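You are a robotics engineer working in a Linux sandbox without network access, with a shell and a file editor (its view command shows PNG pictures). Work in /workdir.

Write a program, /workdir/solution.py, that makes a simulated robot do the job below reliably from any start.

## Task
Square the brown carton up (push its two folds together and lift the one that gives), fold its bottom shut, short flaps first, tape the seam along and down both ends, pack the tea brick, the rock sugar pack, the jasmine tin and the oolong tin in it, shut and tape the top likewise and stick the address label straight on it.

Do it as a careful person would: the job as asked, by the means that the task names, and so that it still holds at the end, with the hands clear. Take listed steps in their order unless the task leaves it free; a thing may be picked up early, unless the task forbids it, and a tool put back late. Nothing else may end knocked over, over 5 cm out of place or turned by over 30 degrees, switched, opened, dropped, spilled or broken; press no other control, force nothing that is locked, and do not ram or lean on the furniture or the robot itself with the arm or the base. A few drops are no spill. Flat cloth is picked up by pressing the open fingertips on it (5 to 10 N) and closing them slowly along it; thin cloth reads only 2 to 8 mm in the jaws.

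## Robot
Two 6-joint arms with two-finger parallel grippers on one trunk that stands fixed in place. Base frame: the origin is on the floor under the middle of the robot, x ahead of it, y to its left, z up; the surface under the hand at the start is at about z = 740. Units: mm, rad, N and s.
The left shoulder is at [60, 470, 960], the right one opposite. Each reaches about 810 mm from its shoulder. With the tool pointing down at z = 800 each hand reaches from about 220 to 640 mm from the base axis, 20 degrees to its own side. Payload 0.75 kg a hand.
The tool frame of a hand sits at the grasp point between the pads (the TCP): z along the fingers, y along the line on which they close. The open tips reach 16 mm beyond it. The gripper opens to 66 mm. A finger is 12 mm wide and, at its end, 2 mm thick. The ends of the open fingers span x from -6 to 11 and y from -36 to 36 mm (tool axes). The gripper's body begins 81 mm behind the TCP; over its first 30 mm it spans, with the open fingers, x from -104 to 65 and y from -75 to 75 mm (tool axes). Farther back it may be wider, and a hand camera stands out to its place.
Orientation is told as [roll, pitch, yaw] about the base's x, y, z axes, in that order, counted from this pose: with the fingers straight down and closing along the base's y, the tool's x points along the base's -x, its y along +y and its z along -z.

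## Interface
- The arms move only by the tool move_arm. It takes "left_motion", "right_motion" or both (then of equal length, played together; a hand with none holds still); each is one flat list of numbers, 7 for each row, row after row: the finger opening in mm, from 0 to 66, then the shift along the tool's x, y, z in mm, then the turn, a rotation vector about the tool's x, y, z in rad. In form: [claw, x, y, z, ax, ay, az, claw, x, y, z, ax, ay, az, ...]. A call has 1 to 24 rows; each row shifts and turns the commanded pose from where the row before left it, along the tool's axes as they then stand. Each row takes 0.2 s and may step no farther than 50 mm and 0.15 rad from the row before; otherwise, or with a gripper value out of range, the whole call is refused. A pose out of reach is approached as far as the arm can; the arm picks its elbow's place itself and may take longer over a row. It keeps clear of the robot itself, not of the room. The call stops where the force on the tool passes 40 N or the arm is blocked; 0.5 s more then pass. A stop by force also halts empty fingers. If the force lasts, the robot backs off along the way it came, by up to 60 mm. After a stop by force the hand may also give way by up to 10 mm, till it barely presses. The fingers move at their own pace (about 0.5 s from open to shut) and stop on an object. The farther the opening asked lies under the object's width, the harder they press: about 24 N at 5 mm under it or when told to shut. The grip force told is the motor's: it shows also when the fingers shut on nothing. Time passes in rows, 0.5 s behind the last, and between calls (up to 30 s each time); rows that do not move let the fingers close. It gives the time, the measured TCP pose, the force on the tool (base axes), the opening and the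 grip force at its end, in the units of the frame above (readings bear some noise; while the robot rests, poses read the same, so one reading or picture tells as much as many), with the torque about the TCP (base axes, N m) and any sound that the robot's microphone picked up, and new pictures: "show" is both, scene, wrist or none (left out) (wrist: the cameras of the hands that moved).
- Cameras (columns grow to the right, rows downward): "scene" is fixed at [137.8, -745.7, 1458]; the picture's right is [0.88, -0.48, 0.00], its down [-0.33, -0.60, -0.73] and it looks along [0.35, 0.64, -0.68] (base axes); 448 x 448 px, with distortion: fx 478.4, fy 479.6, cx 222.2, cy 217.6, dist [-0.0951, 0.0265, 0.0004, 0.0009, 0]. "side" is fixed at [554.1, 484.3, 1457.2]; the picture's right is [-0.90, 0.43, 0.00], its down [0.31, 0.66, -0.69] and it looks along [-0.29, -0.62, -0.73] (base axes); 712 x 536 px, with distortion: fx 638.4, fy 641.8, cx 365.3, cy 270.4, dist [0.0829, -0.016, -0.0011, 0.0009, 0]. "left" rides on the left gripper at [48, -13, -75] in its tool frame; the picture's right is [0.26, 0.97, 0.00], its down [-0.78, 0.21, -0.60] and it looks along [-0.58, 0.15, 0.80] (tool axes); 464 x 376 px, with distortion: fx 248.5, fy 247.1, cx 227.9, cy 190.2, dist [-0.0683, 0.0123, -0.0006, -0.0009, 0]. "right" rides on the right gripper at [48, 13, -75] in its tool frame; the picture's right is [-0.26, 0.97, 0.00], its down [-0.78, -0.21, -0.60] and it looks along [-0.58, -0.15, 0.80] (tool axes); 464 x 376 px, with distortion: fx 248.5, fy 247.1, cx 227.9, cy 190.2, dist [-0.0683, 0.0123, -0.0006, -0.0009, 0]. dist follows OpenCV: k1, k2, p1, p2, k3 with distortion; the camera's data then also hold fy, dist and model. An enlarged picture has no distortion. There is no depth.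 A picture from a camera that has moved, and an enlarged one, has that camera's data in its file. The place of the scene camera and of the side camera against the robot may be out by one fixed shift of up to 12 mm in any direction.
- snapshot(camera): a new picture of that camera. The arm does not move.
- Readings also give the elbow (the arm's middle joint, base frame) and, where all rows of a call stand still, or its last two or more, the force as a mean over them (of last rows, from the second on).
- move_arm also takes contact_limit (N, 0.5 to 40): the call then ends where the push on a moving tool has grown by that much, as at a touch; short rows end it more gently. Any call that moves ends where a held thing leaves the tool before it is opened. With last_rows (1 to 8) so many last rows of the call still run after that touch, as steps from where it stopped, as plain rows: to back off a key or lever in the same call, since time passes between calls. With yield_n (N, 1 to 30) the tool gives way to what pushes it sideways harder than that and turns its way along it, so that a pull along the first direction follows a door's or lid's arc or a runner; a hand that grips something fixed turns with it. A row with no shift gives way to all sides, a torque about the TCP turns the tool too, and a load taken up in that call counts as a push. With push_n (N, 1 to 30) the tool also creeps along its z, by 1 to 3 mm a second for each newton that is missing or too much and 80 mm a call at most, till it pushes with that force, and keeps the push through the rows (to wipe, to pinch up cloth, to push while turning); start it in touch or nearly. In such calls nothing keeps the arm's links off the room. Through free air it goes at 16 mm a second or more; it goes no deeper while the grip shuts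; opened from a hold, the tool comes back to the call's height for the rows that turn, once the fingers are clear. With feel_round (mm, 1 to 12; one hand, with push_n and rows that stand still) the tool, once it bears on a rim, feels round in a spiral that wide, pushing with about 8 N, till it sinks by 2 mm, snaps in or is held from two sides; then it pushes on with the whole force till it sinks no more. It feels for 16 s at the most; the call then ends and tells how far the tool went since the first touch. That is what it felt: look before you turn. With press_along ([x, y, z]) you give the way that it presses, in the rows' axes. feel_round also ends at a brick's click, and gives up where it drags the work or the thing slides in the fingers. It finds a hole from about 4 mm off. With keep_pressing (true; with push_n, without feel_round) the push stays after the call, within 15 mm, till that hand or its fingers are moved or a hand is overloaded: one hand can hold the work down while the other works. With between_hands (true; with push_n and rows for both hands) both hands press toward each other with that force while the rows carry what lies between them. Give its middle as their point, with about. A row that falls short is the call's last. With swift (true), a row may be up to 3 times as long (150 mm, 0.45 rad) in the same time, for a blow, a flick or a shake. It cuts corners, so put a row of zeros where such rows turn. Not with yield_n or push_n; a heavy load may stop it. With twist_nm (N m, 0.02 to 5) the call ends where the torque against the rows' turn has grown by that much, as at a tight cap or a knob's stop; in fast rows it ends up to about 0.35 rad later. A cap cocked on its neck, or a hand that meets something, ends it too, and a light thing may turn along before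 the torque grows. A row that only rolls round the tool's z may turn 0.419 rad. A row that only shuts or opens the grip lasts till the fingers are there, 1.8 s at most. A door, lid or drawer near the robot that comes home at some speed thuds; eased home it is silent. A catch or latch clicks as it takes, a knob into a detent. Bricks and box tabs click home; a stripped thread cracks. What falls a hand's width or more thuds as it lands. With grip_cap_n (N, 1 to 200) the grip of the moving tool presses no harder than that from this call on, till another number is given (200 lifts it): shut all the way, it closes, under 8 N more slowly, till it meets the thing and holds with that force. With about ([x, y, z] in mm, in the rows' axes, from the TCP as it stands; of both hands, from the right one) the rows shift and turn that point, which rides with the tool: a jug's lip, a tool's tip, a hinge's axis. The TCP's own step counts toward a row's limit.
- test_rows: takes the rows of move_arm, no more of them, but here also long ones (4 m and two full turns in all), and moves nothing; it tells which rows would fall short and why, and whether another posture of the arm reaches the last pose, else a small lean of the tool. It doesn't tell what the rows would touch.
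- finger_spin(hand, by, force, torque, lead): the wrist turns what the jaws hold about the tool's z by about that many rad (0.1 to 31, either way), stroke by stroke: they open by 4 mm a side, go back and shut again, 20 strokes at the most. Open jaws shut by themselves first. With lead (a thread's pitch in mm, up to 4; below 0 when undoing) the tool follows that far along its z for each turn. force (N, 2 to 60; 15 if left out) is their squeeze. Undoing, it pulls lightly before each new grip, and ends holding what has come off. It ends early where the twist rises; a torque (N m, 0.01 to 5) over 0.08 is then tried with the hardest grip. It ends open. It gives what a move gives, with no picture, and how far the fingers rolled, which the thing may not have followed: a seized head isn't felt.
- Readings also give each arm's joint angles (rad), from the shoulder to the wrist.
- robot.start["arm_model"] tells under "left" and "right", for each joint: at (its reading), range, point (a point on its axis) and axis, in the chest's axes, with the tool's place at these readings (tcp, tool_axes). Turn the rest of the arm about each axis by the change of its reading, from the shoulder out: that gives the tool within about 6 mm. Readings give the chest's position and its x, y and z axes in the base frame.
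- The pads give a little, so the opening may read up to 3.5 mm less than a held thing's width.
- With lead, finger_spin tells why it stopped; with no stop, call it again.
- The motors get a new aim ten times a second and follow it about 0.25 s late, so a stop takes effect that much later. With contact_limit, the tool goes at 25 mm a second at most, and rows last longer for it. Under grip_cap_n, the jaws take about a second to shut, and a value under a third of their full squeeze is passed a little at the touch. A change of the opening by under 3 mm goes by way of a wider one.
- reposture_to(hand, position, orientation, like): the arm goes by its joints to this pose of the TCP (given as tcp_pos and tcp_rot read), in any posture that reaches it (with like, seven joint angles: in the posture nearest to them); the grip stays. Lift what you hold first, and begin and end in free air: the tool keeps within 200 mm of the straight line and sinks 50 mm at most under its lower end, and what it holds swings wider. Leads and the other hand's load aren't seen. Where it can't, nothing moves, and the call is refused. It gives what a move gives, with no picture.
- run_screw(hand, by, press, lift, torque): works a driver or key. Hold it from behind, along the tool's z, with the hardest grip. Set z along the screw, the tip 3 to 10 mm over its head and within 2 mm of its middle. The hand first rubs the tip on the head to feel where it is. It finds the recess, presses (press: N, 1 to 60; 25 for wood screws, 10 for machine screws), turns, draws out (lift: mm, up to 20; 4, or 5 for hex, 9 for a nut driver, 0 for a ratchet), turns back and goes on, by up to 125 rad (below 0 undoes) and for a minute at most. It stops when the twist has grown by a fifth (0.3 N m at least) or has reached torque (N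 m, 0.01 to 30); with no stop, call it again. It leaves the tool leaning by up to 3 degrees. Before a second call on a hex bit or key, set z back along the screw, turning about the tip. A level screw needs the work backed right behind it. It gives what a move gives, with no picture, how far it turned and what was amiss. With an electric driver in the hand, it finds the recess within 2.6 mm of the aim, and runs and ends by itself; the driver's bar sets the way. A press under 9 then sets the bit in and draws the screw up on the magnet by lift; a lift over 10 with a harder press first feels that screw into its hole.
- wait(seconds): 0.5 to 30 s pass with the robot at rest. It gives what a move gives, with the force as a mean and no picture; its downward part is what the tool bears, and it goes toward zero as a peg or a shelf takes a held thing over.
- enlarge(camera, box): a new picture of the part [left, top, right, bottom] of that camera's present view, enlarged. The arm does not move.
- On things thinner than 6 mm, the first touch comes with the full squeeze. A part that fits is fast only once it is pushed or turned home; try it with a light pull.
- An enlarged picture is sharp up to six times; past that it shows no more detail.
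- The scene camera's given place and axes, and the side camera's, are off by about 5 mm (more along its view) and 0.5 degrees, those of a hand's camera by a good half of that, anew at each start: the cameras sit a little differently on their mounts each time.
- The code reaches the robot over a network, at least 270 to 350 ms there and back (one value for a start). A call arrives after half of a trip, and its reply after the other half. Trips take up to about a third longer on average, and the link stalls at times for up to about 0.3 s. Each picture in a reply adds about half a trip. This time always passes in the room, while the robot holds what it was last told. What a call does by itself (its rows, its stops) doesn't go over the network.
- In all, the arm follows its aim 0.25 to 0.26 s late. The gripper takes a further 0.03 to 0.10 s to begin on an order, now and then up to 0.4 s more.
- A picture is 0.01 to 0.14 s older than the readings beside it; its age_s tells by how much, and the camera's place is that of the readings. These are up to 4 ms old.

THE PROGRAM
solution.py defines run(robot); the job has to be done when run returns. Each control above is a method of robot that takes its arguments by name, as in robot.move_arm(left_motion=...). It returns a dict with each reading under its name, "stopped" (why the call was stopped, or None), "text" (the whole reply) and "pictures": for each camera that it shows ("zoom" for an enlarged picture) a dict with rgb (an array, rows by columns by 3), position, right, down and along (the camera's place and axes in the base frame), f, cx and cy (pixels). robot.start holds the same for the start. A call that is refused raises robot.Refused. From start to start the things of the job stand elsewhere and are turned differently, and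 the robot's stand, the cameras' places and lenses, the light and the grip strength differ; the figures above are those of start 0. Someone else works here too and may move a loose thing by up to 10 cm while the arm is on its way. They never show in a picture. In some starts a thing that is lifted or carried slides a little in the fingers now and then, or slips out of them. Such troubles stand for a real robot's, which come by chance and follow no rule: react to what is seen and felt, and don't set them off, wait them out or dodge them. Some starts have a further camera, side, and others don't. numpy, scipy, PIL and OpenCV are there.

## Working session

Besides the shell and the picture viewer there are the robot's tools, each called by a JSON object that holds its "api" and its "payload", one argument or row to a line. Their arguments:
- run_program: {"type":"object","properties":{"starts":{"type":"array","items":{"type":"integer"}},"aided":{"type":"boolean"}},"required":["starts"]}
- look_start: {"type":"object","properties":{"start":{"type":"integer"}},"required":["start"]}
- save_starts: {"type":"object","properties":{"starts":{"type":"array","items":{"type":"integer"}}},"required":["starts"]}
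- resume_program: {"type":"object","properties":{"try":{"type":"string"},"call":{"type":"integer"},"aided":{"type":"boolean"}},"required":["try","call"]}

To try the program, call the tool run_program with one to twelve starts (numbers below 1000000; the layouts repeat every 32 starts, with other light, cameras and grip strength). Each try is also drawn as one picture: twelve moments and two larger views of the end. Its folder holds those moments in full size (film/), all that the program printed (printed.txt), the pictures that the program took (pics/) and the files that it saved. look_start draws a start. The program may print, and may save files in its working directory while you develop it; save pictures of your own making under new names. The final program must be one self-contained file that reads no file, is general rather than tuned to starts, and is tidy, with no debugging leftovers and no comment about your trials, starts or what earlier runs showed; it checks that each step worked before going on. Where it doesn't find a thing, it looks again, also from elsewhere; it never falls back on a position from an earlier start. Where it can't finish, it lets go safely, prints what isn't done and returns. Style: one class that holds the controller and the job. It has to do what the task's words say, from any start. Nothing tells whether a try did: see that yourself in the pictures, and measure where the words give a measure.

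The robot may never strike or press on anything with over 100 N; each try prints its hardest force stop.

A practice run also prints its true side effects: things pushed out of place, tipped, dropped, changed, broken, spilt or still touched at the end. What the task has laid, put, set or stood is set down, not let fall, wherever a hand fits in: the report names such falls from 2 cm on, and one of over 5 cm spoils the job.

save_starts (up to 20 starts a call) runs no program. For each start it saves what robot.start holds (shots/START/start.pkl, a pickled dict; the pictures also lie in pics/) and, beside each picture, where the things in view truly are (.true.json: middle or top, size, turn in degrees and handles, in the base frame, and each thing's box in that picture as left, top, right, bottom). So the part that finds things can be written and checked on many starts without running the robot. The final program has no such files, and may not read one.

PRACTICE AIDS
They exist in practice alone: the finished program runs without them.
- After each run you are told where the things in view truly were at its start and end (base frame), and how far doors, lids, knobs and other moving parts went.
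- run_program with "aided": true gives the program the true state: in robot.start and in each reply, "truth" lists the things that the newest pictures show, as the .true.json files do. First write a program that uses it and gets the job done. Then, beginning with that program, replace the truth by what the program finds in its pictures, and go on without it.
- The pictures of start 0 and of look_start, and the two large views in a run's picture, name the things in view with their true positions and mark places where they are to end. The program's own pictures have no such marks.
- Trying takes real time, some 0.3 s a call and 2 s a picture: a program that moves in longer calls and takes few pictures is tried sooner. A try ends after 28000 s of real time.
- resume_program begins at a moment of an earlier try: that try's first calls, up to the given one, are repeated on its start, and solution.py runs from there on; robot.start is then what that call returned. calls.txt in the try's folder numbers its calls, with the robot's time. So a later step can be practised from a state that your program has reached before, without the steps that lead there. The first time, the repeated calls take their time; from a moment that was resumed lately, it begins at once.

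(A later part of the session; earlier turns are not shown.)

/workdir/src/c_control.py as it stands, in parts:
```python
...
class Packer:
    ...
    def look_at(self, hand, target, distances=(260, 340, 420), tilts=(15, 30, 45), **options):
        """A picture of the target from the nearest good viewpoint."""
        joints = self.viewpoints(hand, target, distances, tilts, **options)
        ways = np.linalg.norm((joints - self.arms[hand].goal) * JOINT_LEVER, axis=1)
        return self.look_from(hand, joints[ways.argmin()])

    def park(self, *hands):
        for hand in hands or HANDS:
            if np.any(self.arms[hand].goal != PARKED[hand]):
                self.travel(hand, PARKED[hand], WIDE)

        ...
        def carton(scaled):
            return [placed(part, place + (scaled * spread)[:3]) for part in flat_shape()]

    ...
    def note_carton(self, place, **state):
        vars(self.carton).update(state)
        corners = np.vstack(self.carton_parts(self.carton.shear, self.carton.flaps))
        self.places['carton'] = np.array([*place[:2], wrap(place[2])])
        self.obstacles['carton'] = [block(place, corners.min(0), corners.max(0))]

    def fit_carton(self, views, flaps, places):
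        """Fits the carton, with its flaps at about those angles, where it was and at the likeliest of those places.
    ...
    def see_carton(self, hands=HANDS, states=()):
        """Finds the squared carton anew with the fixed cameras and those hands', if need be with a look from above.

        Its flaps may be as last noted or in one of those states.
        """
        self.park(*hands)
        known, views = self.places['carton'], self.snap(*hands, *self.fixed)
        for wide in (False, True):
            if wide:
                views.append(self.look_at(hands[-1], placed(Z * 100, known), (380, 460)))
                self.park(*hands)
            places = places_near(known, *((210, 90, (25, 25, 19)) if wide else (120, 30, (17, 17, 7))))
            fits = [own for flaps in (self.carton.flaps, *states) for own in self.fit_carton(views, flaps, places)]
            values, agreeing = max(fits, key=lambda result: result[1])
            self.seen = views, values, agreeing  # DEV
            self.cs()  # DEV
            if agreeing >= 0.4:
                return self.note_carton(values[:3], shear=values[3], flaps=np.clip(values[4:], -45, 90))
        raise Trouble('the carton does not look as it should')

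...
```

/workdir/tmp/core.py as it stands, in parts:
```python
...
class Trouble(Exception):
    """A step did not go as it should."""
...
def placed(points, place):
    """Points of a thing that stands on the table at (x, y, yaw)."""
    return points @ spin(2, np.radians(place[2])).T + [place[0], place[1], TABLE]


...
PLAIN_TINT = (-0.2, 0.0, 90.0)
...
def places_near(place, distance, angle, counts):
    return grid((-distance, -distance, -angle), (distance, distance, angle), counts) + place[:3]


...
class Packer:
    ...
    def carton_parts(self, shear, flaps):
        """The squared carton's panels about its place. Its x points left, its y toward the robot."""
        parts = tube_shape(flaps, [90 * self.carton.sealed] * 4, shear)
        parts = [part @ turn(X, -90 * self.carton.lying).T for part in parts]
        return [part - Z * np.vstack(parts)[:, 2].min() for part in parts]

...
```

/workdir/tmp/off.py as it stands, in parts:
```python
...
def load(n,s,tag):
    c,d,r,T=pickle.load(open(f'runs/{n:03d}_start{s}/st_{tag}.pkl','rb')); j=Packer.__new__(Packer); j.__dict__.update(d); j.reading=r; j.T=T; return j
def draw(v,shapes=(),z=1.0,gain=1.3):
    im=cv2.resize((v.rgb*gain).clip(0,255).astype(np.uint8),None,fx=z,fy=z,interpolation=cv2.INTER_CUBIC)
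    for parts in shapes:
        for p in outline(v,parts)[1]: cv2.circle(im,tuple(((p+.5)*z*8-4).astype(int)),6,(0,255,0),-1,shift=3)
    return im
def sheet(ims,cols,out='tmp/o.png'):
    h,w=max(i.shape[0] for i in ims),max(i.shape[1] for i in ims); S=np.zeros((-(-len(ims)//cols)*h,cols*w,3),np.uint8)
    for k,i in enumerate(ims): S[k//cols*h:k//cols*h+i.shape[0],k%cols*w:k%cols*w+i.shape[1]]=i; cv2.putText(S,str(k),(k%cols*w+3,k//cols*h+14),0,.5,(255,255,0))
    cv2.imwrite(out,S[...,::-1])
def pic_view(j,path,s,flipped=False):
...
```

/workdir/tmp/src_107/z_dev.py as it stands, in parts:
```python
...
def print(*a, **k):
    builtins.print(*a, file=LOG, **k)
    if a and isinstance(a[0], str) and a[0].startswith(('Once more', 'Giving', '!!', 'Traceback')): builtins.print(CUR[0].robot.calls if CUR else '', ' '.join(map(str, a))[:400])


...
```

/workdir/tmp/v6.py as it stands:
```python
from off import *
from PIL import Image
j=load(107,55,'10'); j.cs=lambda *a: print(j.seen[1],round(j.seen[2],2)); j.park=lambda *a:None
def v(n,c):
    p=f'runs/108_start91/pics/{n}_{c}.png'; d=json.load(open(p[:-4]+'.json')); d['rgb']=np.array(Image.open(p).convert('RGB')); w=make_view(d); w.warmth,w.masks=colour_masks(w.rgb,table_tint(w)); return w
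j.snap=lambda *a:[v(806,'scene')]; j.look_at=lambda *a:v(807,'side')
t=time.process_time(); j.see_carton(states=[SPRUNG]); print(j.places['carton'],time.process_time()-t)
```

```bash
cd /workdir && sed -n 1,215p src/b_vision.py
```

```text
# -------------------------------------------------------------------------------------------- shapes of the things
# A shape is a list of convex parts, each given by its corners.

HALF_LONG, HALF_WIDE, FLAP, BOARD = 111.5, 81.5, 80.0, 3.0      # the carton: to the middle of its walls; its card
END = HALF_LONG + BOARD / 2                                     # from its middle to the outside of an end wall
HINGE_SHORT, HINGE_LONG = 47.0, 50.5                            # from the middle of the walls to the flaps' hinges
GOODS = {'tea brick': (85, 52, 26), 'rock sugar pack': (75, 50, 36),
         'jasmine tin': (54, 54, 40), 'oolong tin': (54, 54, 40)}
SLOTS = {'tea brick': (37, -25, -41, 27), 'rock sugar pack': (-41, 28, 139, 30),    # in the carton: x, y, yaw, and the
         'jasmine tin': (-68, -35, -137, 38), 'oolong tin': (68, 35, 43, 38)}       # tilt at which the hand fits in
LABEL_HEIGHT, LABEL_SPOT, BOARD_LEAN = 75.0, np.array([0.0, -38, 0]), 28.0
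GUN_GRIP, GUN_NOSE, ON_GUN, ROLLER = np.array([55.0, 0, 25]), np.array([247.0, -33.5, 0]), np.diag([1.0, -1, -1]), 12.0
GUN_STANDS = ((500, -600), (470, -640), (540, -640), (480, -550), (540, -570))     # where the gun is stood on its nose
GUN_CLEARINGS = np.array([(360, -500, -35), (370, -470, -60), (350, -560, -15), (390, -650, 30)])   # to lay it over at
SPRUNG, SHUT = [88, 88, 52, 52], [90] * 4                       # the flaps: folded and let go, and held down


def flat_shape():
    """The flat carton; x runs from the fold that stays to the one that gives."""
    parts = []
    for x, z, half, hinge, slope in ((-80, 1.5, 110, HINGE_LONG, 0), (110, 4.75, 80, HINGE_SHORT, -2),
                                     (-110, 8, 80, HINGE_SHORT, -2), (80, 11, 110, HINGE_LONG, 0)):
        panels = [grid((-half, -hinge, -1.5), (half, hinge, 1.5))]
        panels += [grid((3.7 - half, side * hinge, -1.5), (half - 3.7, side * (hinge + FLAP), 1.5)) for side in (-1, 1)]
        parts += [panel @ turn(Y, slope).T + [x, 0, z] for panel in panels]
    return parts


def tube_shape(upper, lower, shear=0.0):
    """The squared carton about the middle of its walls, with x along its length and z up its walls.

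    The flaps' angles run from 0 (open) to 90 (shut), in the order +x, -x, +y, -y.
    """
    parts = []
    for k, (out, reach, half, hinge) in enumerate(((X, HALF_LONG, 80, HINGE_SHORT), (-X, HALF_LONG, 80, HINGE_SHORT),
                                                   (Y, HALF_WIDE, 110, HINGE_LONG), (-Y, HALF_WIDE, 110, HINGE_LONG))):
        along = np.cross(Z, out)
        parts.append(grid((-1.5, -half, -hinge), (1.5, half, hinge)) @ [out, along, Z] + out * reach)
        for up, angle in ((Z, upper[k]), (-Z, lower[k])):
            axes = [out * cos(angle) + up * sin(angle), along, up * cos(angle) - out * sin(angle)]
            parts.append(grid((-1.5, 3.7 - half, 0), (1.5, half - 3.7, FLAP)) @ axes + out * reach + up * hinge)
    return [part @ [X, X * sin(shear) + Y * cos(shear), Z] for part in parts]


def ring(half_x, half_y, z):
    square = grid((-1, -1, 0), (1, 1, 0), (5, 5, 1))
    return square[np.abs(square).max(1) == 1] * (half_x, half_y, 0) + Z * z


def thing(**looks):
    """The model of a thing: its convex parts, the boxes round it, its colour, points that show that colour, and the
    least share of its outline that has to agree."""
    usual = {'around': None, 'inside': 'lit', 'outside': ('table', 'dark'), 'round': False, 'least': 0.1}
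    return SimpleNamespace(**{**usual, **looks})


def goods_model(name, length, width, height):
    """One of the goods as it rests with those measures."""
    low, high = (-length / 2, -width / 2, 0), (length / 2, width / 2, height)
    part = grid(low, high)
    points = grid((9 - length / 2, 9 - width / 2, height), (length / 2 - 9, width / 2 - 9, height), (4, 3, 1))
    if length == width:
        part, points = drum(0, 0, width / 2, 0, height), drum(0, 0, 19, height * 0.6, height)[::3]
    elif length == height:
        part, points = drum(0, 0, height / 2, -width / 2, width / 2) @ turn(X, 90) + Z * height / 2, points * 0.8
    return thing(parts=[part], boxes=[(low, high)], colour=name, points=points, round=length == width,
                 yaws=[0] if length == width else range(0, 180, 20), tip=np.zeros(3), middle=Z * height / 2, weight=0.8,
                 length=length, width=width, height=height, least=0.3)


def goods_models(name):
    """One of the goods as it stands, and as it may lie after a fall."""
    a, b, c = GOODS[name]
    return [goods_model(name, *size) for size in dict.fromkeys(((a, b, c), (a, c, b), (b, c, a)))]


def gun_model(origin, axes, boxes, edgewise=None, **grasp):
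    """The tape gun at rest with its own axes so; their x runs from the middle of its handle to its nose.

    For a gun that stands on its roll's edge, edgewise tells its handle's height and slope.
    """
    parts = [drum(130, 26, 54, 5, 53), grid((-60, -10, 15), (70, 10, 43))]
    if axes[2, 2] < -0.5:
        parts.append(np.array([(56, -13, 0), (56, 40, 0), (160, 40, 0), (244, -34, 0), (236, -43, 0)]))
    red = np.vstack([grid((-50, 0, 36), (60, 0, 36), (10, 1, 1)), drum(130, 26, 25, 53, 53)[::7]])
    return thing(parts=[origin + part @ axes.T for part in parts], points=origin + red @ axes.T, boxes=boxes,
                 colour='red', yaws=range(0, 360, 15), outside=('table',), tip=np.array([235.0, -33.5, 29]),
                 middle=np.array([115.0, 10, 26]), weight=4.0, least=0.27, edgewise=edgewise, **grasp)


def alike(model, place):
    """The places in which one of the goods looks as it does in this one."""
    return place + Z * np.arange(0, 360, 20 if model.round else 180)[:, None]


def gripping(model, place, tilt, roll=0):
    """Tool poses for one of the goods at that place: coming up to it, on it, and lifting it."""
    pose = placed(Z * min(model.height - 4, 45 + model.height / 4), place), lean(place[2], tilt, roll)
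    return [backed(pose, 70), backed(pose, 38), pose, shifted(pose, Z * 32), shifted(pose, Z * 65)]


def hanging_label(tip):
    """The label as it droops toward -x from fingertips at that point."""
    steps = [(-25 * cos(pitch), 0, -25 * sin(pitch)) for pitch in (17, 30, 36, 37)]
    joints = np.cumsum([tip - np.array(steps[0]) / 2] + steps, 0)
    return [np.vstack([joints[k:k + 2] + Y * side for side in (-35, 35)]) for k in range(4)]


def gun_axes(angle):
    """The hanging tape gun in the carton's axes; its nose points down at 180 and toward -x at 90."""
    return np.column_stack([Z * cos(angle) - X * sin(angle), Z * sin(angle) + X * cos(angle), Y])


def board_face(up, across):
    return [[u * sin(BOARD_LEAN), a, u * cos(BOARD_LEAN)] for u in up for a in across]


# What the things look like, first as they stand and then as they may lie after a fall. The label's x runs from its free
# end to the feeder, and the instruction board's from the middle of its foot to its back.
GUN_FLAT = gun_model(np.zeros(3), np.eye(3),
                     [((-60, -11, 0), (76, 11, 44)), ((76, -30, 0), (186, 81, 58)), ((186, -46, 0), (248, 0, 56))],
                     grip=np.array([40, 0, 25]), width=21, gap=44)
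GUN_NOSE_UP = gun_model(np.array([0, -29, 32]), turn(Y, -21) @ turn(X, -90),
                        [((-60, -15, 0), (76, 15, 70)), ((76, -29, 0), (185, 29, 130)),
                         ((185, -29, 90), (232, 29, 162))],
                        grip=np.array([131, -2, 92]), width=53, gap=WIDE, edgewise=(32, -21))
GUN_TAIL_UP = gun_model(np.array([0, -29, 168]), turn(Y, 48) @ turn(X, -90),
                        [((-50, -29, 0), (125, 29, 222)), ((125, -29, 0), (195, 29, 90))],
                        grip=np.array([-7, 0, 175]), width=28, gap=56, edgewise=(168, 48))
GUN_UPSIDE_DOWN = gun_model(Z * 50, turn(Y, -4) @ turn(X, 180),
                            [((-60, -11, 0), (60, 11, 40)), ((56, -81, 0), (186, 30, 62)),
                             ((186, -20, 0), (248, 46, 68))],
                            grip=np.array([-40, 0, 21]), width=21, gap=44)
MODELS = {
    'tape gun': [GUN_FLAT, GUN_NOSE_UP, GUN_TAIL_UP, GUN_UPSIDE_DOWN],
    'board': [thing(
        parts=[np.array(board_face((0, 297), (-210, 210)))],
        boxes=[((k * 35 - 3, -215, 0), (170, 215, k * 66 + 66)) for k in range(4)],
        colour='white', points=np.array(board_face((14, 100, 190), (-195, -100, 0, 100, 195))),
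        around=np.array(board_face([12], (-232, 232)) + [[-20, y, 0] for y in (-180, -60, 60, 180)]),
        yaws=range(-45, 50, 9), inside='white', outside=('table',))],
    'label': [thing(
        parts=[grid((-50, -35, LABEL_HEIGHT), (50, 35, LABEL_HEIGHT + 0.2))],
        boxes=[((-28, -60, 0), (93, 60, 76)), ((-50, -35, 68), (0, 35, 76))],
        colour='white', points=ring(43, 28, LABEL_HEIGHT), around=ring(63, 48, LABEL_HEIGHT), yaws=range(-90, 90, 15),
        inside='white')],
    **{name: goods_models(name) for name in GOODS}}
REGIONS = {'tape gun': ((200, -900), (720, -20)), 'board': ((520, -600), (840, 100)),
           'goods': ((200, -400), (720, 440))}


# ------------------------------------------------------------------------------------------------------------ pictures

PLAIN_TINT = (-0.2, 0.0, 90.0)


def chroma(rgb):
    """Warmth, greenness and brightness of each pixel."""
    r, g, b = np.moveaxis(np.log(cv2.GaussianBlur(rgb, (0, 0), 0.8).astype(np.float32) + 2), -1, 0)
    return r - b, g - (r + b) / 2, np.exp((r + g + b) / 3)


def project(view, points, pose=None):
    position, axes = pose or view.pose
    local = (points - position) @ axes
    depth = np.maximum(local[..., 2], 5)
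    x, y = local[..., 0] / depth, local[..., 1] / depth
    k1, k2, p1, p2 = view.distortion[:4]
    r2 = np.minimum(x * x + y * y, 2.5)
    radial = 1 + k1 * r2 + k2 * r2 * r2
    bent = x * radial + 2 * p1 * x * y + p2 * (r2 + 2 * x * x), y * radial + p1 * (r2 + 2 * y * y) + 2 * p2 * x * y
    return np.stack(bent, -1) * view.focal + view.centre


def sample(image, pixels):
    """The image's values at those pixels; zero outside of it."""
    flat = pixels.reshape(-1, 2).astype(np.float32)
    padded = np.pad(flat, ((0, -len(flat) % 1024), (0, 0))).reshape(-1, 1024, 2)
    values = cv2.remap(image.astype(np.float32, copy=False), padded, None, cv2.INTER_LINEAR)
    return values.reshape(-1, *image.shape[2:])[:len(flat)].reshape(pixels.shape[:-1] + image.shape[2:])


def make_view(picture):
    distortion = picture.get('dist')
    axes = np.column_stack([picture['right'], picture['down'], picture['along']])
    told = np.array(picture['position'], float), Rotation.from_matrix(axes).as_matrix()
    return SimpleNamespace(rgb=picture['rgb'], told=told, pose=told, size=np.array(picture['rgb'].shape[1::-1]),
                           distortion=np.zeros(4) if distortion is None else distortion,
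                           focal=np.array([picture['f'], picture.get('fy') or picture['f']]),
                           centre=np.array([picture['cx'], picture['cy']]) - 0.5)


def table_tint(view):
    """The table's chroma in this picture: that of the coolest part of what lies where the table is."""
    pixels = project(view, grid((290, -700, TABLE), (600, 400, TABLE), (40, 90, 1)))
    values = sample(np.dstack(chroma(view.rgb)), pixels[((pixels > 0) & (pixels < view.size - 1)).all(1)])
    if len(values) < 200:
        return None
    values = values[values[:, 2] >= np.percentile(values[:, 2], 40)]
    return np.median(values[values[:, 0] <= np.percentile(values[:, 0], 35)], 0)


def colour_masks(rgb, tint):
    """Each pixel's warmth, and which pixels may belong to what, judged by their colour against the table's."""
    warm, green, light = chroma(rgb)
    warm, green, light = warm - tint[0], green - tint[1], light / tint[2]
    table = (warm < 0.1) & (np.abs(green) < 0.09) & (light > 0.3)
    grey = (np.abs(warm - 0.25) < 0.17) & (np.abs(green) < 0.09)
    pink = (warm > 0.3) & (green < -0.11)
    glare = (warm > 0.12) & (warm < 0.4) & (light > 0.85)
    return warm, {'table': table,
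                  'coloured': ~table & ~grey & (light > 0.15),
                  'lit': ~table & (light > np.where(grey, 0.8, 0.15)),
```

```bash
cd /workdir && ls runs/107_start49/pics | wc -l; ls runs/107_start49/pics | grep png | tr '\n' ' ' | cut -c1-3000; cat tmp/off.py
```

```text
386
000_left.png 000_right.png 000_scene.png 000_side.png 006_scene.png 007_right.png 008_left.png 009_side.png 010_left.png 011_left.png 013_left.png 014_left.png 016_left.png 019_left.png 020_left.png 022_left.png 024_left.png 028_right.png 029_right.png 031_right.png 033_right.png 036_right.png 038_right.png 040_right.png 041_right.png 043_right.png 047_left.png 049_left.png 050_right.png 051_scene.png 052_side.png 055_scene.png 056_side.png 057_right.png 060_right.png 081_left.png 082_right.png 083_scene.png 093_left.png 094_right.png 095_scene.png 128_left.png 129_right.png 130_scene.png 131_side.png 147_left.png 148_right.png 149_scene.png 150_side.png 200_left.png 201_right.png 202_scene.png 203_side.png 204_left.png 205_right.png 206_scene.png 207_side.png 208_scene.png 209_side.png 210_right.png 215_right.png 216_scene.png 217_side.png 225_right.png 229_right.png 232_left.png 233_scene.png 234_side.png 283_right.png 285_right.png 287_right.png 296_scene.png 297_side.png 298_right.png 304_left.png 305_right.png 306_scene.png 307_side.png 308_scene.png 309_right.png 310_left.png 311_side.png 312_right.png 314_left.png 316_left.png 317_right.png 318_scene.png 319_side.png 331_left.png 332_right.png 333_scene.png 334_side.png 344_left.png 345_right.png 346_scene.png 347_side.png 348_scene.png 349_side.png 350_left.png 352_left.png 365_scene.png 366_side.png 367_left.png 372_right.png 381_left.png 382_scene.png 383_side.png 401_scene.png 402_side.png 403_left.png 405_left.png 420_scene.png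 421_side.png 422_left.png 429_right.png 435_left.png 436_scene.png 437_side.png 455_scene.png 456_side.png 457_left.png 460_right.png 466_left.png 467_scene.png 468_side.png 488_scene.png 489_side.png 490_left.png 496_left.png 513_scene.png 514_side.png 515_left.png 520_right.png 529_left.png 530_scene.png 531_side.png 550_right.png 551_right.png 553_left.png 554_right.png 555_scene.png 556_side.png 600_left.png 601_right.png 602_scene.png 603_side.png 604_left.png 605_right.png 606_scene.png 607_side.png 608_scene.png 609_side.png 610_right.png 618_right.png 619_scene.png 620_side.png 626_right.png 630_right.png 632_left.png 633_scene.png 634_side.png 674_right.png 676_right.png 678_right.png 687_scene.png 688_side.png 689_right.png 695_left.png 696_right.png 697_scene.png 698_side.png 699_scene.png 700_right.png 701_left.png 702_side.png 703_right.png 705_left.png 707_left.png 708_right.png 709_scene.png 710_side.png 711_scene.png 712_side.png 713_left.png 717_left.png 718_scene.png 719_side.png 732_right.png 758_left.png 759_right.png 760_scene.png 761_side.png 762_right.png 
import sys,time,pickle,json,glob,os; sys.path.insert(0,'tmp')
os.system('cat src/[a-x]_*.py > tmp/core.py')
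from core import *
np.set_printoptions(precision=1,suppress=True,linewidth=200)
def load(n,s,tag):
    c,d,r,T=pickle.load(open(f'runs/{n:03d}_start{s}/st_{tag}.pkl','rb')); j=Packer.__new__(Packer); j.__dict__.update(d); j.reading=r; j.T=T; return j
def draw(v,shapes=(),z=1.0,gain=1.3):
    im=cv2.resize((v.rgb*gain).clip(0,255).astype(np.uint8),None,fx=z,fy=z,interpolation=cv2.INTER_CUBIC)
    for parts in shapes:
        for p in outline(v,parts)[1]: cv2.circle(im,tuple(((p+.5)*z*8-4).astype(int)),6,(0,255,0),-1,shift=3)
    return im
def sheet(ims,cols,out='tmp/o.png'):
    h,w=max(i.shape[0] for i in ims),max(i.shape[1] for i in ims); S=np.zeros((-(-len(ims)//cols)*h,cols*w,3),np.uint8)
    for k,i in enumerate(ims): S[k//cols*h:k//cols*h+i.shape[0],k%cols*w:k%cols*w+i.shape[1]]=i; cv2.putText(S,str(k),(k%cols*w+3,k//cols*h+14),0,.5,(255,255,0))
    cv2.imwrite(out,S[...,::-1])
def pic_view(j,path,s,flipped=False):
    from PIL import Image
    d=json.load(open(path[:-4]+'.json')); d['rgb']=np.array(Image.open(path).convert('RGB')); name=path.split('_')[-1][:-4]
    v=make_view(d); v.camera=name
    if name in HANDS:
        st=pickle.load(open(f'shots/{s%32}/start.pkl','rb')); A0=Rotation.from_euler('xyz',st[name+'_tcp_rot']).as_matrix()@DOWN; v0=make_view(st['pictures'][name])
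        A=v.told[1]@v0.told[1].T@A0; p=v.told[0]-A@A0.T@(v0.told[0]-st[name+'_tcp_pos'])
        v.tool=p,A; v.joints=inverse(name,p,A,flipped)[0]
    j.locate(v); v.warmth,v.masks=colour_masks(v.rgb,np.median(j.cameras[name].tints or [PLAIN_TINT],0)); return v
```

```bash
cd /workdir && sed -n 215,415p src/b_vision.py
```

```text
                  'lit': ~table & (light > np.where(grey, 0.8, 0.15)),
                  'dark': grey & (light < 0.8),
                  'white': grey & (light > 1.1),
                  'card': (warm > 0.62) & (warm < 1.12) & (np.abs(green - 0.06) < 0.09) & (light > 0.25),
                  'red': (warm > 0.7) & (green < -0.2),
                  'pink': pink,
                  'not pink': ~pink,
                  'tea brick': (warm > 0.44) & (warm < 0.7) & (np.abs(green - 0.04) < 0.07) & (light > 0.95),
                  'rock sugar pack': (warm > np.where(green < 0.02, 0.7, 1.15)) & (green > -0.12) & (light > 0.5),
                  'jasmine tin': (green > 0.2) & (warm < 0.65) | (green > 0.09) & glare,
                  'oolong tin': (green < -0.15) & (warm < 0.85) | (green < -0.065) & glare}


def outline(view, parts):
    """Points on a shape's silhouette, as weights of its corners, with their pixels and outward normals."""
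    corners = np.vstack(parts)
    local = (corners - view.pose[0]) @ view.pose[1]
    if local[:, 2].min() < 15:
        return np.zeros((0, len(corners))), np.zeros((0, 2)), np.zeros((0, 2))
    plain = (local[:, :2] / local[:, 2:] * view.focal).astype(np.float32)
    covered = np.zeros(view.size[::-1], np.uint8)
    weights, pixels, normals, first = [], [], [], 0
    for part in parts:
        hull = first + cv2.convexHull(plain[first:first + len(part)], returnPoints=False).ravel()
        ahead = np.roll(hull, -1)
        lengths = np.linalg.norm(plain[ahead] - plain[hull], axis=1)
        counts = np.clip(lengths / 5, 1, 40).astype(int)
        side = np.repeat(np.arange(len(hull)), counts)
        t = np.concatenate([(np.arange(n) + 0.5) / n for n in counts])[:, None]
        begin, end = np.eye(len(corners))[hull[side]], np.eye(len(corners))[ahead[side]]
        mix = begin * (1 - t) + end * t
        here = project(view, mix @ corners)
        tangent = project(view, (mix + 0.01 * (end - begin)) @ corners) - here
        rim = np.clip(np.vstack([here, project(view, part)]), -3000, 3000)
        cv2.fillConvexPoly(covered, cv2.convexHull((rim * 8).astype(np.int32)), 1, shift=3)
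        keep = lengths[side] > (3 if len(part) > 8 else 9)
        weights.append(mix[keep])
        pixels.append(here[keep])
        normals.append((tangent[:, ::-1] * [1, -1] / (np.linalg.norm(tangent, axis=1)[:, None] + 1e-9))[keep])
        first += len(part)
    weights, pixels, normals = np.vstack(weights), np.vstack(pixels), np.vstack(normals)
    if not len(pixels):
        return weights, pixels, normals
    free = ((pixels > 3) & (pixels < view.size - 4)).all(1)
    for step in (1.8, 5):
        free &= sample(covered, pixels + normals * step) < 0.3
    return weights[free], pixels[free], normals[free]


def find_edges(view, pixels, normals, reach, inside, outside):
    """Seeks along each normal for a step from the inside colour to an outside one: where found, and at what pixel."""
    if not len(pixels):
        return np.zeros(0, bool), pixels
    steps = np.arange(-2 * int(reach) - 11, 2 * int(reach) + 12) / 2
    line = pixels[:, None] + normals[:, None] * steps[:, None]
    colour = sample(view.rgb, line)
    within, beyond = sample(view.masks[inside], line), sample(sum(view.masks[name] for name in outside), line)
    middle = np.arange(11, len(steps) - 11)

    def mean(values, low, high):
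        return np.mean([values[:, middle + k] for k in range(low, high)], 0)

    contrast = mean(colour, -3, 0) - mean(colour, 1, 4)
    axis = np.array([1, 0, -1]) if inside == 'card' else None
    strength = np.linalg.norm(contrast, axis=2) if axis is None else contrast @ axis
    strength *= (mean(within, -9, -2) > 0.6) & (mean(beyond, 4, 11) > 0.55)
    best = (strength * (1 - 0.3 * (steps[middle] / (reach + 1)) ** 2)).argmax(1)
    rows = np.arange(len(pixels))
    near = middle[best][:, None] + np.arange(-4, 5)
    slope = colour[rows[:, None], near - 1] - colour[rows[:, None], near + 1]
    weight = np.maximum((slope * (contrast[rows, best][:, None] if axis is None else axis)).sum(2), 0) ** 2 + 1e-9
    return strength[rows, best] > 4, pixels + normals * ((weight * steps[near]).sum(1) / weight.sum(1))[:, None]


def match(view, parts, reach, inside='card', outside=('table',)):
    """The edges in a picture that answer a shape's silhouette, sought that many mm to either side."""
    weights, pixels, normals = outline(view, parts)
    scale = view.focal[0] / np.linalg.norm(np.vstack(parts).mean(0) - view.pose[0])
    found, edges = find_edges(view, pixels, normals, np.clip(reach * scale, 2, 30), inside, outside)
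    return SimpleNamespace(view=view, weights=weights[found], edges=edges[found], normals=normals[found], scale=scale,
                           sought=len(pixels))


def misses(edges, corners, pose=None):
    """By how many mm the silhouette misses each edge."""
    return ((project(edges.view, edges.weights @ corners, pose) - edges.edges) * edges.normals).sum(1) / edges.scale


def fit(views, shape, guess, spread, reaches=(14, 7, 3), **colours):
    """Fits the numbers of a shape to its silhouettes: the numbers, and the share of the outline that agrees."""
    guess, spread = np.array(guess, float), np.array(spread, float)
    change = np.zeros(len(guess))
    for reach in reaches:
        parts = shape(guess + change * spread)
        matches = [match(view, parts, reach, **colours) for view in views]

        def errors(c):
            corners = np.vstack(shape(guess + c * spread))
            return np.concatenate([misses(edges, corners) for edges in matches] + [c])

        result = least_squares(errors, change, loss='cauchy', f_scale=max(1.2, reach / 4), max_nfev=12)
        change = result.x
    agreeing = (np.abs(result.fun[:-len(guess)]) < 2.5).sum()
    return guess + change * spread, agreeing / max(1, sum(edges.sought for edges in matches))


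def search(views, colour, points, places, around=None, boxes=()):
    """Of the places (x, y, yaw), the one where a thing's points show its colour best, and how well (up to 1).

    A point that shows the table counts against a place, and so does the colour at the points around the thing.
    A picture has no say about a place that one of the boxes hides from it.
    """
    points, around = swept(points, places), None if around is None else swept(around, places)
    scores, seen = np.zeros(len(places)), np.full(len(places), 0.5)
    for view in views:
        own = cv2.blur(view.masks[colour].astype(np.float32), (3, 3))
        middles = project(view, points.mean(1))
        here = ((middles > 0) & (middles < view.size)).all(1) & ~hidden(boxes, view.pose[0], points.mean(1))
        if here.any():
            seen += here
            scores[here] += sample(own - view.masks['table'], project(view, points[here])).mean(1)
            if around is not None:
                scores[here] -= sample(own, project(view, around[here])).mean(1)
    best = (scores / np.sqrt(seen)).argmax()
    return places[best], scores[best] / seen[best]


def places_near(place, distance, angle, counts):
    return grid((-distance, -distance, -angle), (distance, distance, angle), counts) + place[:3]


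def nudged(pose, change):
    return pose[0] + pose[1] @ change[:3], pose[1] @ rotation(change[3:])


def sight(view, parts):
    """Corrects the pose of a picture's camera, which may be several degrees out, by a carton at a known place."""
    corners, start = np.vstack(parts), view.pose
    weights, pixels, normals = (a[::2] for a in outline(view, parts))
    if len(pixels) < 20:
        return
    contrast = cv2.blur(view.masks['card'].astype(np.float32) - view.masks['table'], (5, 5))
    shifts, middle, best = grid((-60, -60), (60, 60), (31, 31))[:, None], pixels.mean(0), -np.inf
    for angle in np.radians(np.arange(-9, 10, 3)):
        tried = (pixels - middle) @ spin(2, angle)[:2, :2] + middle + shifts
        score = (sample(contrast, tried - normals * 6) - sample(contrast, tried + normals * 6)).mean(1)
        if score.max() > best:
            best, found = score.max(), tried[score.argmax()]
    edges = SimpleNamespace(view=view, weights=weights, edges=found, normals=normals, scale=1.0)
    change = np.zeros(6)
    for reach, slack in ((18, 1), (9, 10), (5, 15), (3, 15)):
        spread = np.array([slack] * 3 + [0.1] * 3)
        change = spread * least_squares(lambda c: np.r_[misses(edges, corners, nudged(start, c * spread)), c],
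                                        change / spread, loss='soft_l1', max_nfev=10).x
        view.pose = nudged(start, change)
        edges = match(view, parts, reach)


def find_flat(views, near=None):
    """The flat carton's place. Its two ends are told apart by the slots between the flaps of its upper layer."""
    points = grid((-175, -115, 8), (175, 115, 8), (9, 7, 1))
    around = np.array([p for p in grid((-212, -152, 0), (212, 152, 0), (11, 9, 1)) if max(abs(p[:2]) - (200, 140)) > 0])
    anywhere = grid((280, -480, -180), (560, -40, -6), (15, 23, 30))
    places = anywhere if near is None else places_near(near, 110, 40, [12] * 3)
    place, score = search(views, 'card', points, places, around)
    place, agreeing = fit(views, lambda v: [placed(part, v) for part in flat_shape()], place, (20, 20, 6), (20, 9, 4))
    if score < 0.15 or agreeing < 0.1:
        raise Trouble('the flat carton is not in view')
    if near is not None:
        return place
    half = grid((-42, 60, 11), (-18, 120, 11), (17, 12, 1)).reshape(17, 12, 3)
    lines, darkness = np.stack([half, half * (1, -1, 1)], 1), []
    for turned in (0, 180):
        light = [sample(view.rgb[..., 0], project(view, placed(lines, place + (0, 0, turned)))) for view in views]
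        light = np.median(light, -1) + 5
        darkness.append((1 - light.min(1) / np.median(light, 1)).sum())
    return place + (0, 0, 180 * np.argmax(darkness))


def find(views, model, places, boxes, expected=None):
    """Seeks a thing at those places and fits its outline at the likeliest: its place or None, and the agreement."""
    def likeliest(among):
        return search(views, model.colour, model.points, among, model.around, boxes)

    best, guesses = (None, model.least), [] if expected is None else [expected]
    for _ in range(3):
        place = likeliest(places_near(likeliest(places)[0], 12, 12, (7, 7, 7 if len(model.yaws) > 1 else 1)))[0]
        guesses = [place] + guesses
        if model.colour in GOODS:
            guesses += [place + Z * yaw for yaw in model.yaws[1:]] + list(places_near(place, 14, 0, (2, 2, 1)))
        for guess in guesses:
            fitted, agreeing = fit(views, lambda v: [placed(part, v) for part in model.parts], guess, (10, 10, 10),
                                   (12, 7, 4, 2.5), inside=model.inside, outside=model.outside)
            if agreeing > best[1] and likeliest(fitted[None])[1] > 0.15:
                best = fitted, agreeing
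            if best[1] > 0.7:
                break
        places, guesses = places[np.linalg.norm((places - place)[:, :2], axis=1) > 60], []
        if best[0] is not None or not len(places):
            break
    return best
```

```bash
cd /workdir && cat > tmp/v7.py <<'E'
from off import *
j=load(107,49,'6')
print(j.places['carton'],j.carton,{c:np.median(j.cameras[c].tints or [PLAIN_TINT],0) for c in j.cameras})
ims=[]
for n,c in (('346','scene'),('347','side'),('344','left'),('345','right')):
    v=pic_view(j,f'runs/107_start49/pics/{n}_{c}.png',49)
    parts=[placed(p,np.array([404.3,-206.9,110.1])) for p in j.carton_parts(0,[0,0,1,0])]
    a=draw(v,[parts]); m=np.dstack([v.masks['card'],v.masks['table'],v.masks['white']|v.masks['dark']]).astype(np.uint8)*255
    ims+= [cv2.resize(a,(448,400)),cv2.resize(m,(448,400))]
sheet(ims,4)
E
python3 tmp/v7.py
```

```text
[ 397.3 -178.5  110.5] namespace(lying=True, sealed=True, shear=np.float64(-0.398201765685418), flaps=[0, 0, 0, 0]) {'scene': array([-0.2,  0. , 70.6], dtype=float32), 'right': array([-0.2,  0. , 92.4], dtype=float32), 'left': array([ -0.1,   0. , 109.4], dtype=float32), 'side': array([-0.1,  0. , 70.2], dtype=float32)}
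```

View /workdir/tmp/o.png

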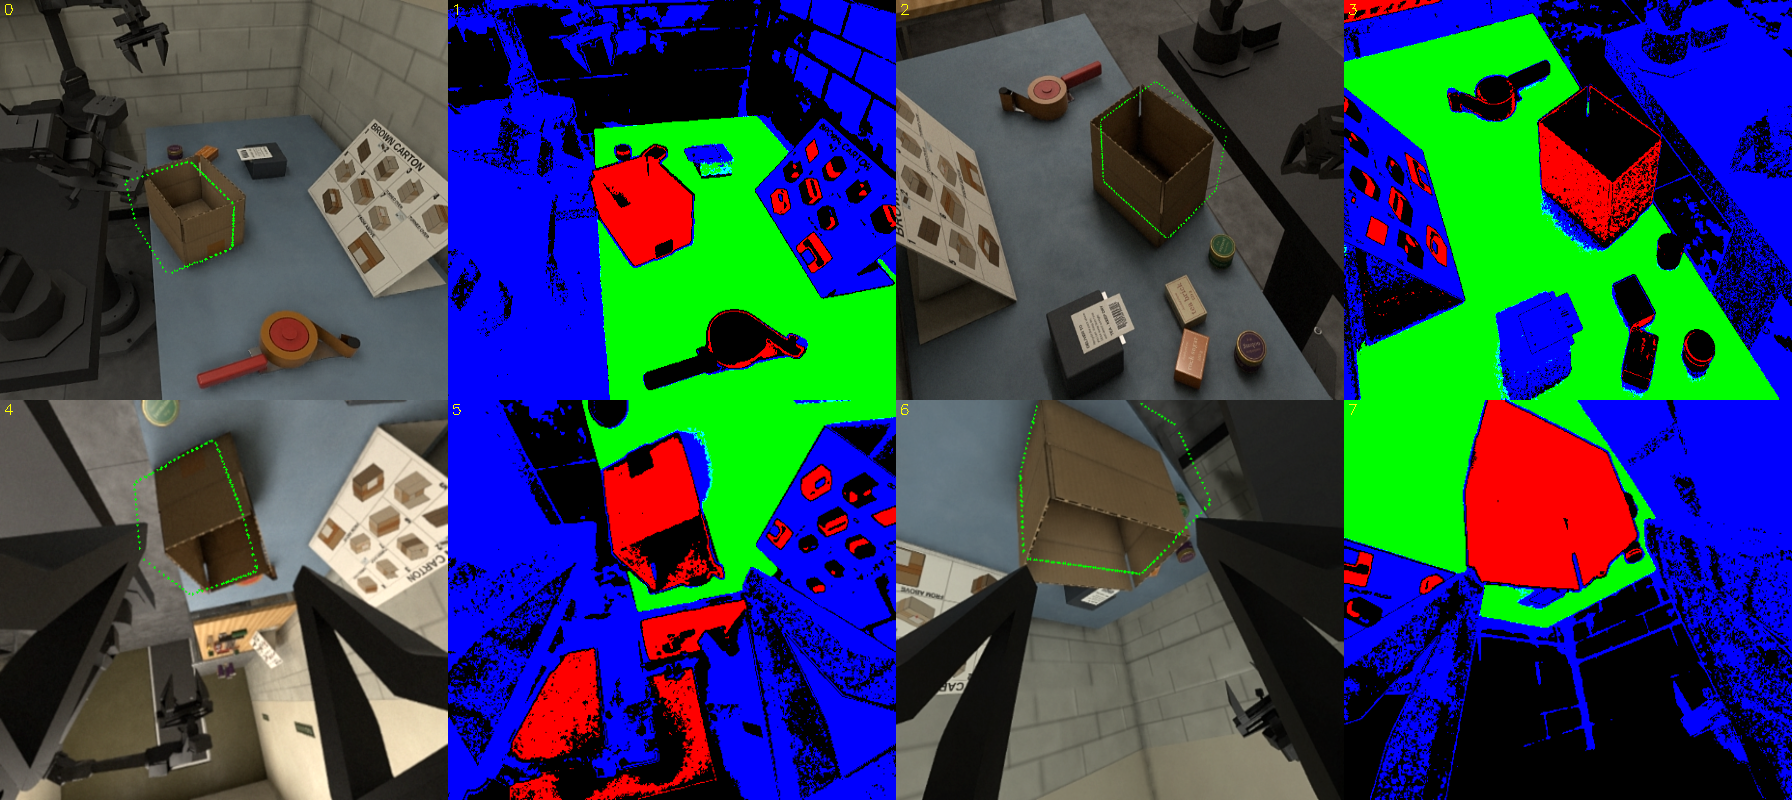

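```bash
cd /workdir && python3 - <<'E'
p='src/c_control.py'; s=open(p).read()
old=s[s.index("        for wide in (False, True):\n"):s.index("        raise Trouble('the carton does not look as it should')")]
new='''        for reach, least in (((120, 30, (17, 17, 7)), 0.52), ((210, 90, (25, 25, 19)), 0.34)):
            places = places_near(known, *reach)
            fits = [own for flaps in (self.carton.flaps, *states) for own in self.fit_carton(views, flaps, places)]
            values, agreeing = max(fits, key=lambda result: result[1])
            self.seen = views, values, agreeing  # DEV
            self.cs()  # DEV
            if agreeing >= least:
                return self.note_carton(values[:3], shear=values[3], flaps=np.clip(values[4:], -45, 90))
            with suppress(Trouble):
                views.append(self.look_at(hands[-1], placed(Z * 100, known), (380, 460)))
            self.park(*hands)
'''
s=s.replace(old,new); open(p,'w').write(s)
E
python3 tmp/v6.py; sed -n 1,215p src/c_control.py
```

```text
[ 284.5 -146.8  151.9    0.1   88.    88.    52.    52.3] 0.45
[ 302.  -190.1   61.8    1.1   74.3   88.    51.7   55.7] 0.42
[ 302.  -190.1   61.8] 2.788736843


# ------------------------------------------------------------------------------------------- the controller and the job

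class Packer:
    """Drives both arms through the job. All poses are in the frame that the calibration sets up."""

    def __init__(self, robot):
        self.robot, self.reading = robot, robot.start
        self.arms = {hand: SimpleNamespace(offset=np.zeros(6), shift=np.zeros(3), gap=WIDE, load=EMPTY)
                     for hand in HANDS}
        for hand in HANDS:
            self.take_over(hand, True)
        self.cameras = {name: SimpleNamespace(mount=np.zeros(6), tints=[], first=make_view(picture))
                        for name, picture in robot.start['pictures'].items()}
        self.fixed = [name for name in self.cameras if name not in HANDS]
        self.models = {name: models[0] for name, models in MODELS.items()}
        self.places, self.homes, self.obstacles, self.fallen = {}, {}, {}, set()
        self.sounds, self.lane, self.edge = [], 4.0, 0.0
        self.carton = SimpleNamespace(lying=True, sealed=False, shear=0.0, flaps=[0] * 4)
        self.random = np.random.default_rng(0)

    # ---------------------------------------------------------------------------------------------------- readings

    def told_joints(self, hand):
        return np.delete(self.reading[hand + '_joint angles'], 2)

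    def told_pose(self, hand):
        axes = Rotation.from_euler('xyz', self.reading[hand + '_tcp_rot']).as_matrix() @ DOWN
        return np.array(self.reading[hand + '_tcp_pos'], float), axes

    def joints(self, hand):
        return self.told_joints(hand) + self.arms[hand].offset

    def pose_at(self, hand, joints):
        position, axes = forward(hand, joints)[:2]
        return position + self.arms[hand].shift, axes

    def pose(self, hand):
        """Where the tool is."""
        return self.pose_at(hand, self.joints(hand))

    def aim(self, hand):
        """Where the tool is meant to be."""
        return self.pose_at(hand, self.arms[hand].goal)

    def tip(self, hand):
        position, axes = self.pose(hand)
        return position + axes @ self.arms[hand].load.tip

    def opening(self, hand):
        return self.reading[hand + '_finger_gap']

    def solve(self, hand, position, axes, flipped=None):
        flipped = self.arms[hand].goal[4] < 0 if flipped is None else flipped
        return inverse(hand, position - self.arms[hand].shift, axes, flipped)

    # ------------------------------------------------------------------------------------------------------ moving

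    def take_over(self, hand, stopped=False):
        """Goes on from where the arm stands. After a stop the robot's own command lies there too."""
        arm = self.arms[hand]
        arm.goal, arm.trim, arm.force = self.joints(hand), np.zeros(6), np.zeros(3)
        if stopped:
            arm.command, arm.ordered, arm.sense = self.told_joints(hand), self.told_joints(hand), np.zeros(6)

    def order(self, hand, joints, force):
        """The joint command under which the soft arm stands at those joints while its tip exerts that force."""
        arm = self.arms[hand]
        position, axes = forward(hand, joints + np.vstack([np.zeros(6), np.eye(6) * 1e-4]))[:2]
        work = (position + axes @ arm.load.tip) @ force + (position + axes @ arm.load.middle)[:, 2] * arm.load.weight
        return joints - arm.offset + arm.trim + (work[1:] - work[0]) * 10 / STIFFNESS

    def allow_for_lag(self, hand, joints):
        """The command that brings the joints to those angles against their friction and the arm's weight."""
        arm, load = self.arms[hand], gravity_load(hand, joints)
        arm.sense, arm.ordered = np.clip(arm.sense + (joints - arm.ordered) / 0.003, -1, 1), joints
        return joints + arm.sense * (FRICTION[0] + FRICTION[1] * np.abs(load)) + SAG * load

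    def play(self, tracks, **options):
        """Sends lists of joint commands, one for each hand, split into rows that the robot takes."""
        rows = {hand: [] for hand in tracks}
        for commands in zip(*tracks.values()):
            lines = {hand: (self.arms[hand].command, self.allow_for_lag(hand, q)) for hand, q in zip(tracks, commands)}
            count = max(rows_needed(hand, *line) for hand, line in lines.items())
            for hand, line in lines.items():
                positions, axes = forward(hand, np.linspace(*line, count + 1))[:2]
                rows[hand] += [[self.arms[hand].gap, *((positions[k + 1] - positions[k]) @ axes[k]),
                                *rotation_vector(axes[k].T @ axes[k + 1])] for k in range(count)]
                self.arms[hand].command = line[1]
        total, show = max(map(len, rows.values())), options.pop('show', 'none')
        for first in range(0, total, 24):
            motions = {hand + '_motion': np.ravel(own[first:first + 24]).tolist() for hand, own in rows.items()}
            self.reading = self.robot.move_arm(**motions, **options, show=show if first + 24 >= total else 'none')
            lines = self.reading['text'].split('\n')
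            self.sounds += [line for line in lines if 'heard' in line]
            stop = self.reading['stopped'] or next((line for line in lines if 'short' in line), None)
            if stop:
                self.rep('STOP')  # DEV
                for hand in tracks:
                    self.take_over(hand, True)
                raise Trouble(f'the arm stopped: {stop}')

    def reposture(self, hand):
        """Sends an arm to its goal by its joints. Unlike rows, which are steps, this sets the command outright."""
        arm = self.arms[hand]
        command = self.allow_for_lag(hand, self.order(hand, arm.goal, arm.force))
        position, axes = forward(hand, command)[:2]
        try:
            self.reading = self.robot.reposture_to(
                hand=hand, position=position.tolist(), like=np.insert(command, 2, 0).tolist(),
                orientation=Rotation.from_matrix(axes @ DOWN).as_euler('xyz').tolist())
            arm.command = command
        except self.robot.Refused:
            self.take_over(hand)
            raise Trouble(f'the {hand} arm cannot take that posture')

    def move(self, ways, step=40, **options):
        """Takes each hand on straight lines through its poses, with rows of that many mm.

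        A pose may carry a third item, the force to exert there; without it the force stays as it is.
        """
        state = {hand: (self.arms[hand].goal, self.arms[hand].force) for hand in ways}
        tracks = {hand: [] for hand in ways}
        for targets in zip(*ways.values()):
            legs, count = {}, 1
            for hand, (position, axes, *force) in zip(ways, targets):
                here = self.pose_at(hand, state[hand][0])
                push = force[0] - state[hand][1] if force else np.zeros(3)
                legs[hand] = here, position - here[0], rotation_vector(here[1].T @ axes), push
                length = max(np.linalg.norm(v) * scale for v, scale in zip(legs[hand][1:], (1, 150, 2.5)))
                count = max(count, int(np.ceil(length / step)))
            t = np.arange(1, count + 1)[:, None] / count
            for hand, (here, shift, twist, push) in legs.items():
                joints, slack = self.solve(hand, here[0] + t * shift, here[1] @ rotation(t * twist))
                if slack.min() < 0 or to_limits(joints - self.arms[hand].offset).min() < 0:
                    raise Trouble(f'a pose is out of the {hand} arm\'s reach')
                forces = state[hand][1] + t * push
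                tracks[hand] += [self.order(hand, q, force) for q, force in zip(joints, forces)]
                state[hand] = joints[-1], forces[-1]
        for hand in ways:
            self.arms[hand].goal, self.arms[hand].force = state[hand]
        self.play(tracks, **options)

    def go(self, hand, *poses, **options):
        self.move({hand: poses}, **options)

    def shift(self, hand, by, **options):
        self.go(hand, shifted(self.aim(hand), by), **options)

    def grip(self, hand, gap, **options):
        self.arms[hand].gap = gap
        self.play({hand: [self.arms[hand].ordered]}, **options)
        return self.opening(hand)

    def settle(self, *hands, within=2.0):
        """Trims the commands of hands until they stand where they are meant to."""
        for _ in range(4):
            tracks = {}
            for hand in hands:
                arm, (position, axes), aim = self.arms[hand], self.pose(hand), self.aim(hand)
                error = np.linalg.norm(position - aim[0] + (axes - aim[1]) @ arm.load.tip)
                if error > 22:
                    raise Trouble(f'the {hand} hand is held up')
                if error > within:
                    arm.trim = np.clip(arm.trim + arm.goal - self.joints(hand), -0.06, 0.06)
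                    tracks[hand] = [self.order(hand, arm.goal, arm.force)]
            if not tracks:
                return
            self.play(tracks)

    def hold(self, hand, name, origin, axes):
        """Notes that a hand holds a thing, whose place is given in the tool's axes."""
        model = self.models[name]
        points = np.vstack([grid(low, high, (3, 3, 2)) for low, high in model.boxes])
        self.obstacles.pop(name, None)
        self.fallen.discard(name)
        self.arms[hand].load = SimpleNamespace(name=name, origin=origin, axes=axes, points=origin + points @ axes.T,
                                               tip=origin + axes @ model.tip, middle=origin + axes @ model.middle,
                                               weight=model.weight)

    def carrying(self, hand, origin, axes):
        """The tool pose that puts what a hand holds at that place."""
        load = self.arms[hand].load
        return by_tip(origin, axes @ load.axes.T, load.origin)

    def carried(self, hand):
        """The place of what a hand holds."""
        load, (position, axes) = self.arms[hand].load, self.pose(hand)
        return position + axes @ load.origin, axes @ load.axes

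    # ---------------------------------------------------------------------------------------------------- planning

    def boxes(self, *ignore, unseen=False):
        """The boxes round the things on the table, and if asked round what has not been seen yet."""
        ignore += () if unseen else ('unseen',)
        return [box for name, own in self.obstacles.items() if name not in ignore for box in own]

    @contextmanager
    def keeping_out(self, low, high):
        """Plans made meanwhile keep out of the box between two corners, given in the carton's axes."""
        self.obstacles['sweep'] = [block(self.places['carton'], low, high)]
        try:
            yield
        finally:
            del self.obstacles['sweep']

    def spheres(self, hand, joints, gap=None):
        arm = self.arms[hand]
        points = np.vstack([hand_points(arm.gap if gap is None else gap), arm.load.points])
        centres, radii = arm_spheres(hand, joints, points)
        return centres + arm.shift, radii

    def clearance(self, hand, joints, gap=None, ignore=()):
        """For each set of joint angles, the arm's least distance from the room, the robot and the things.
```

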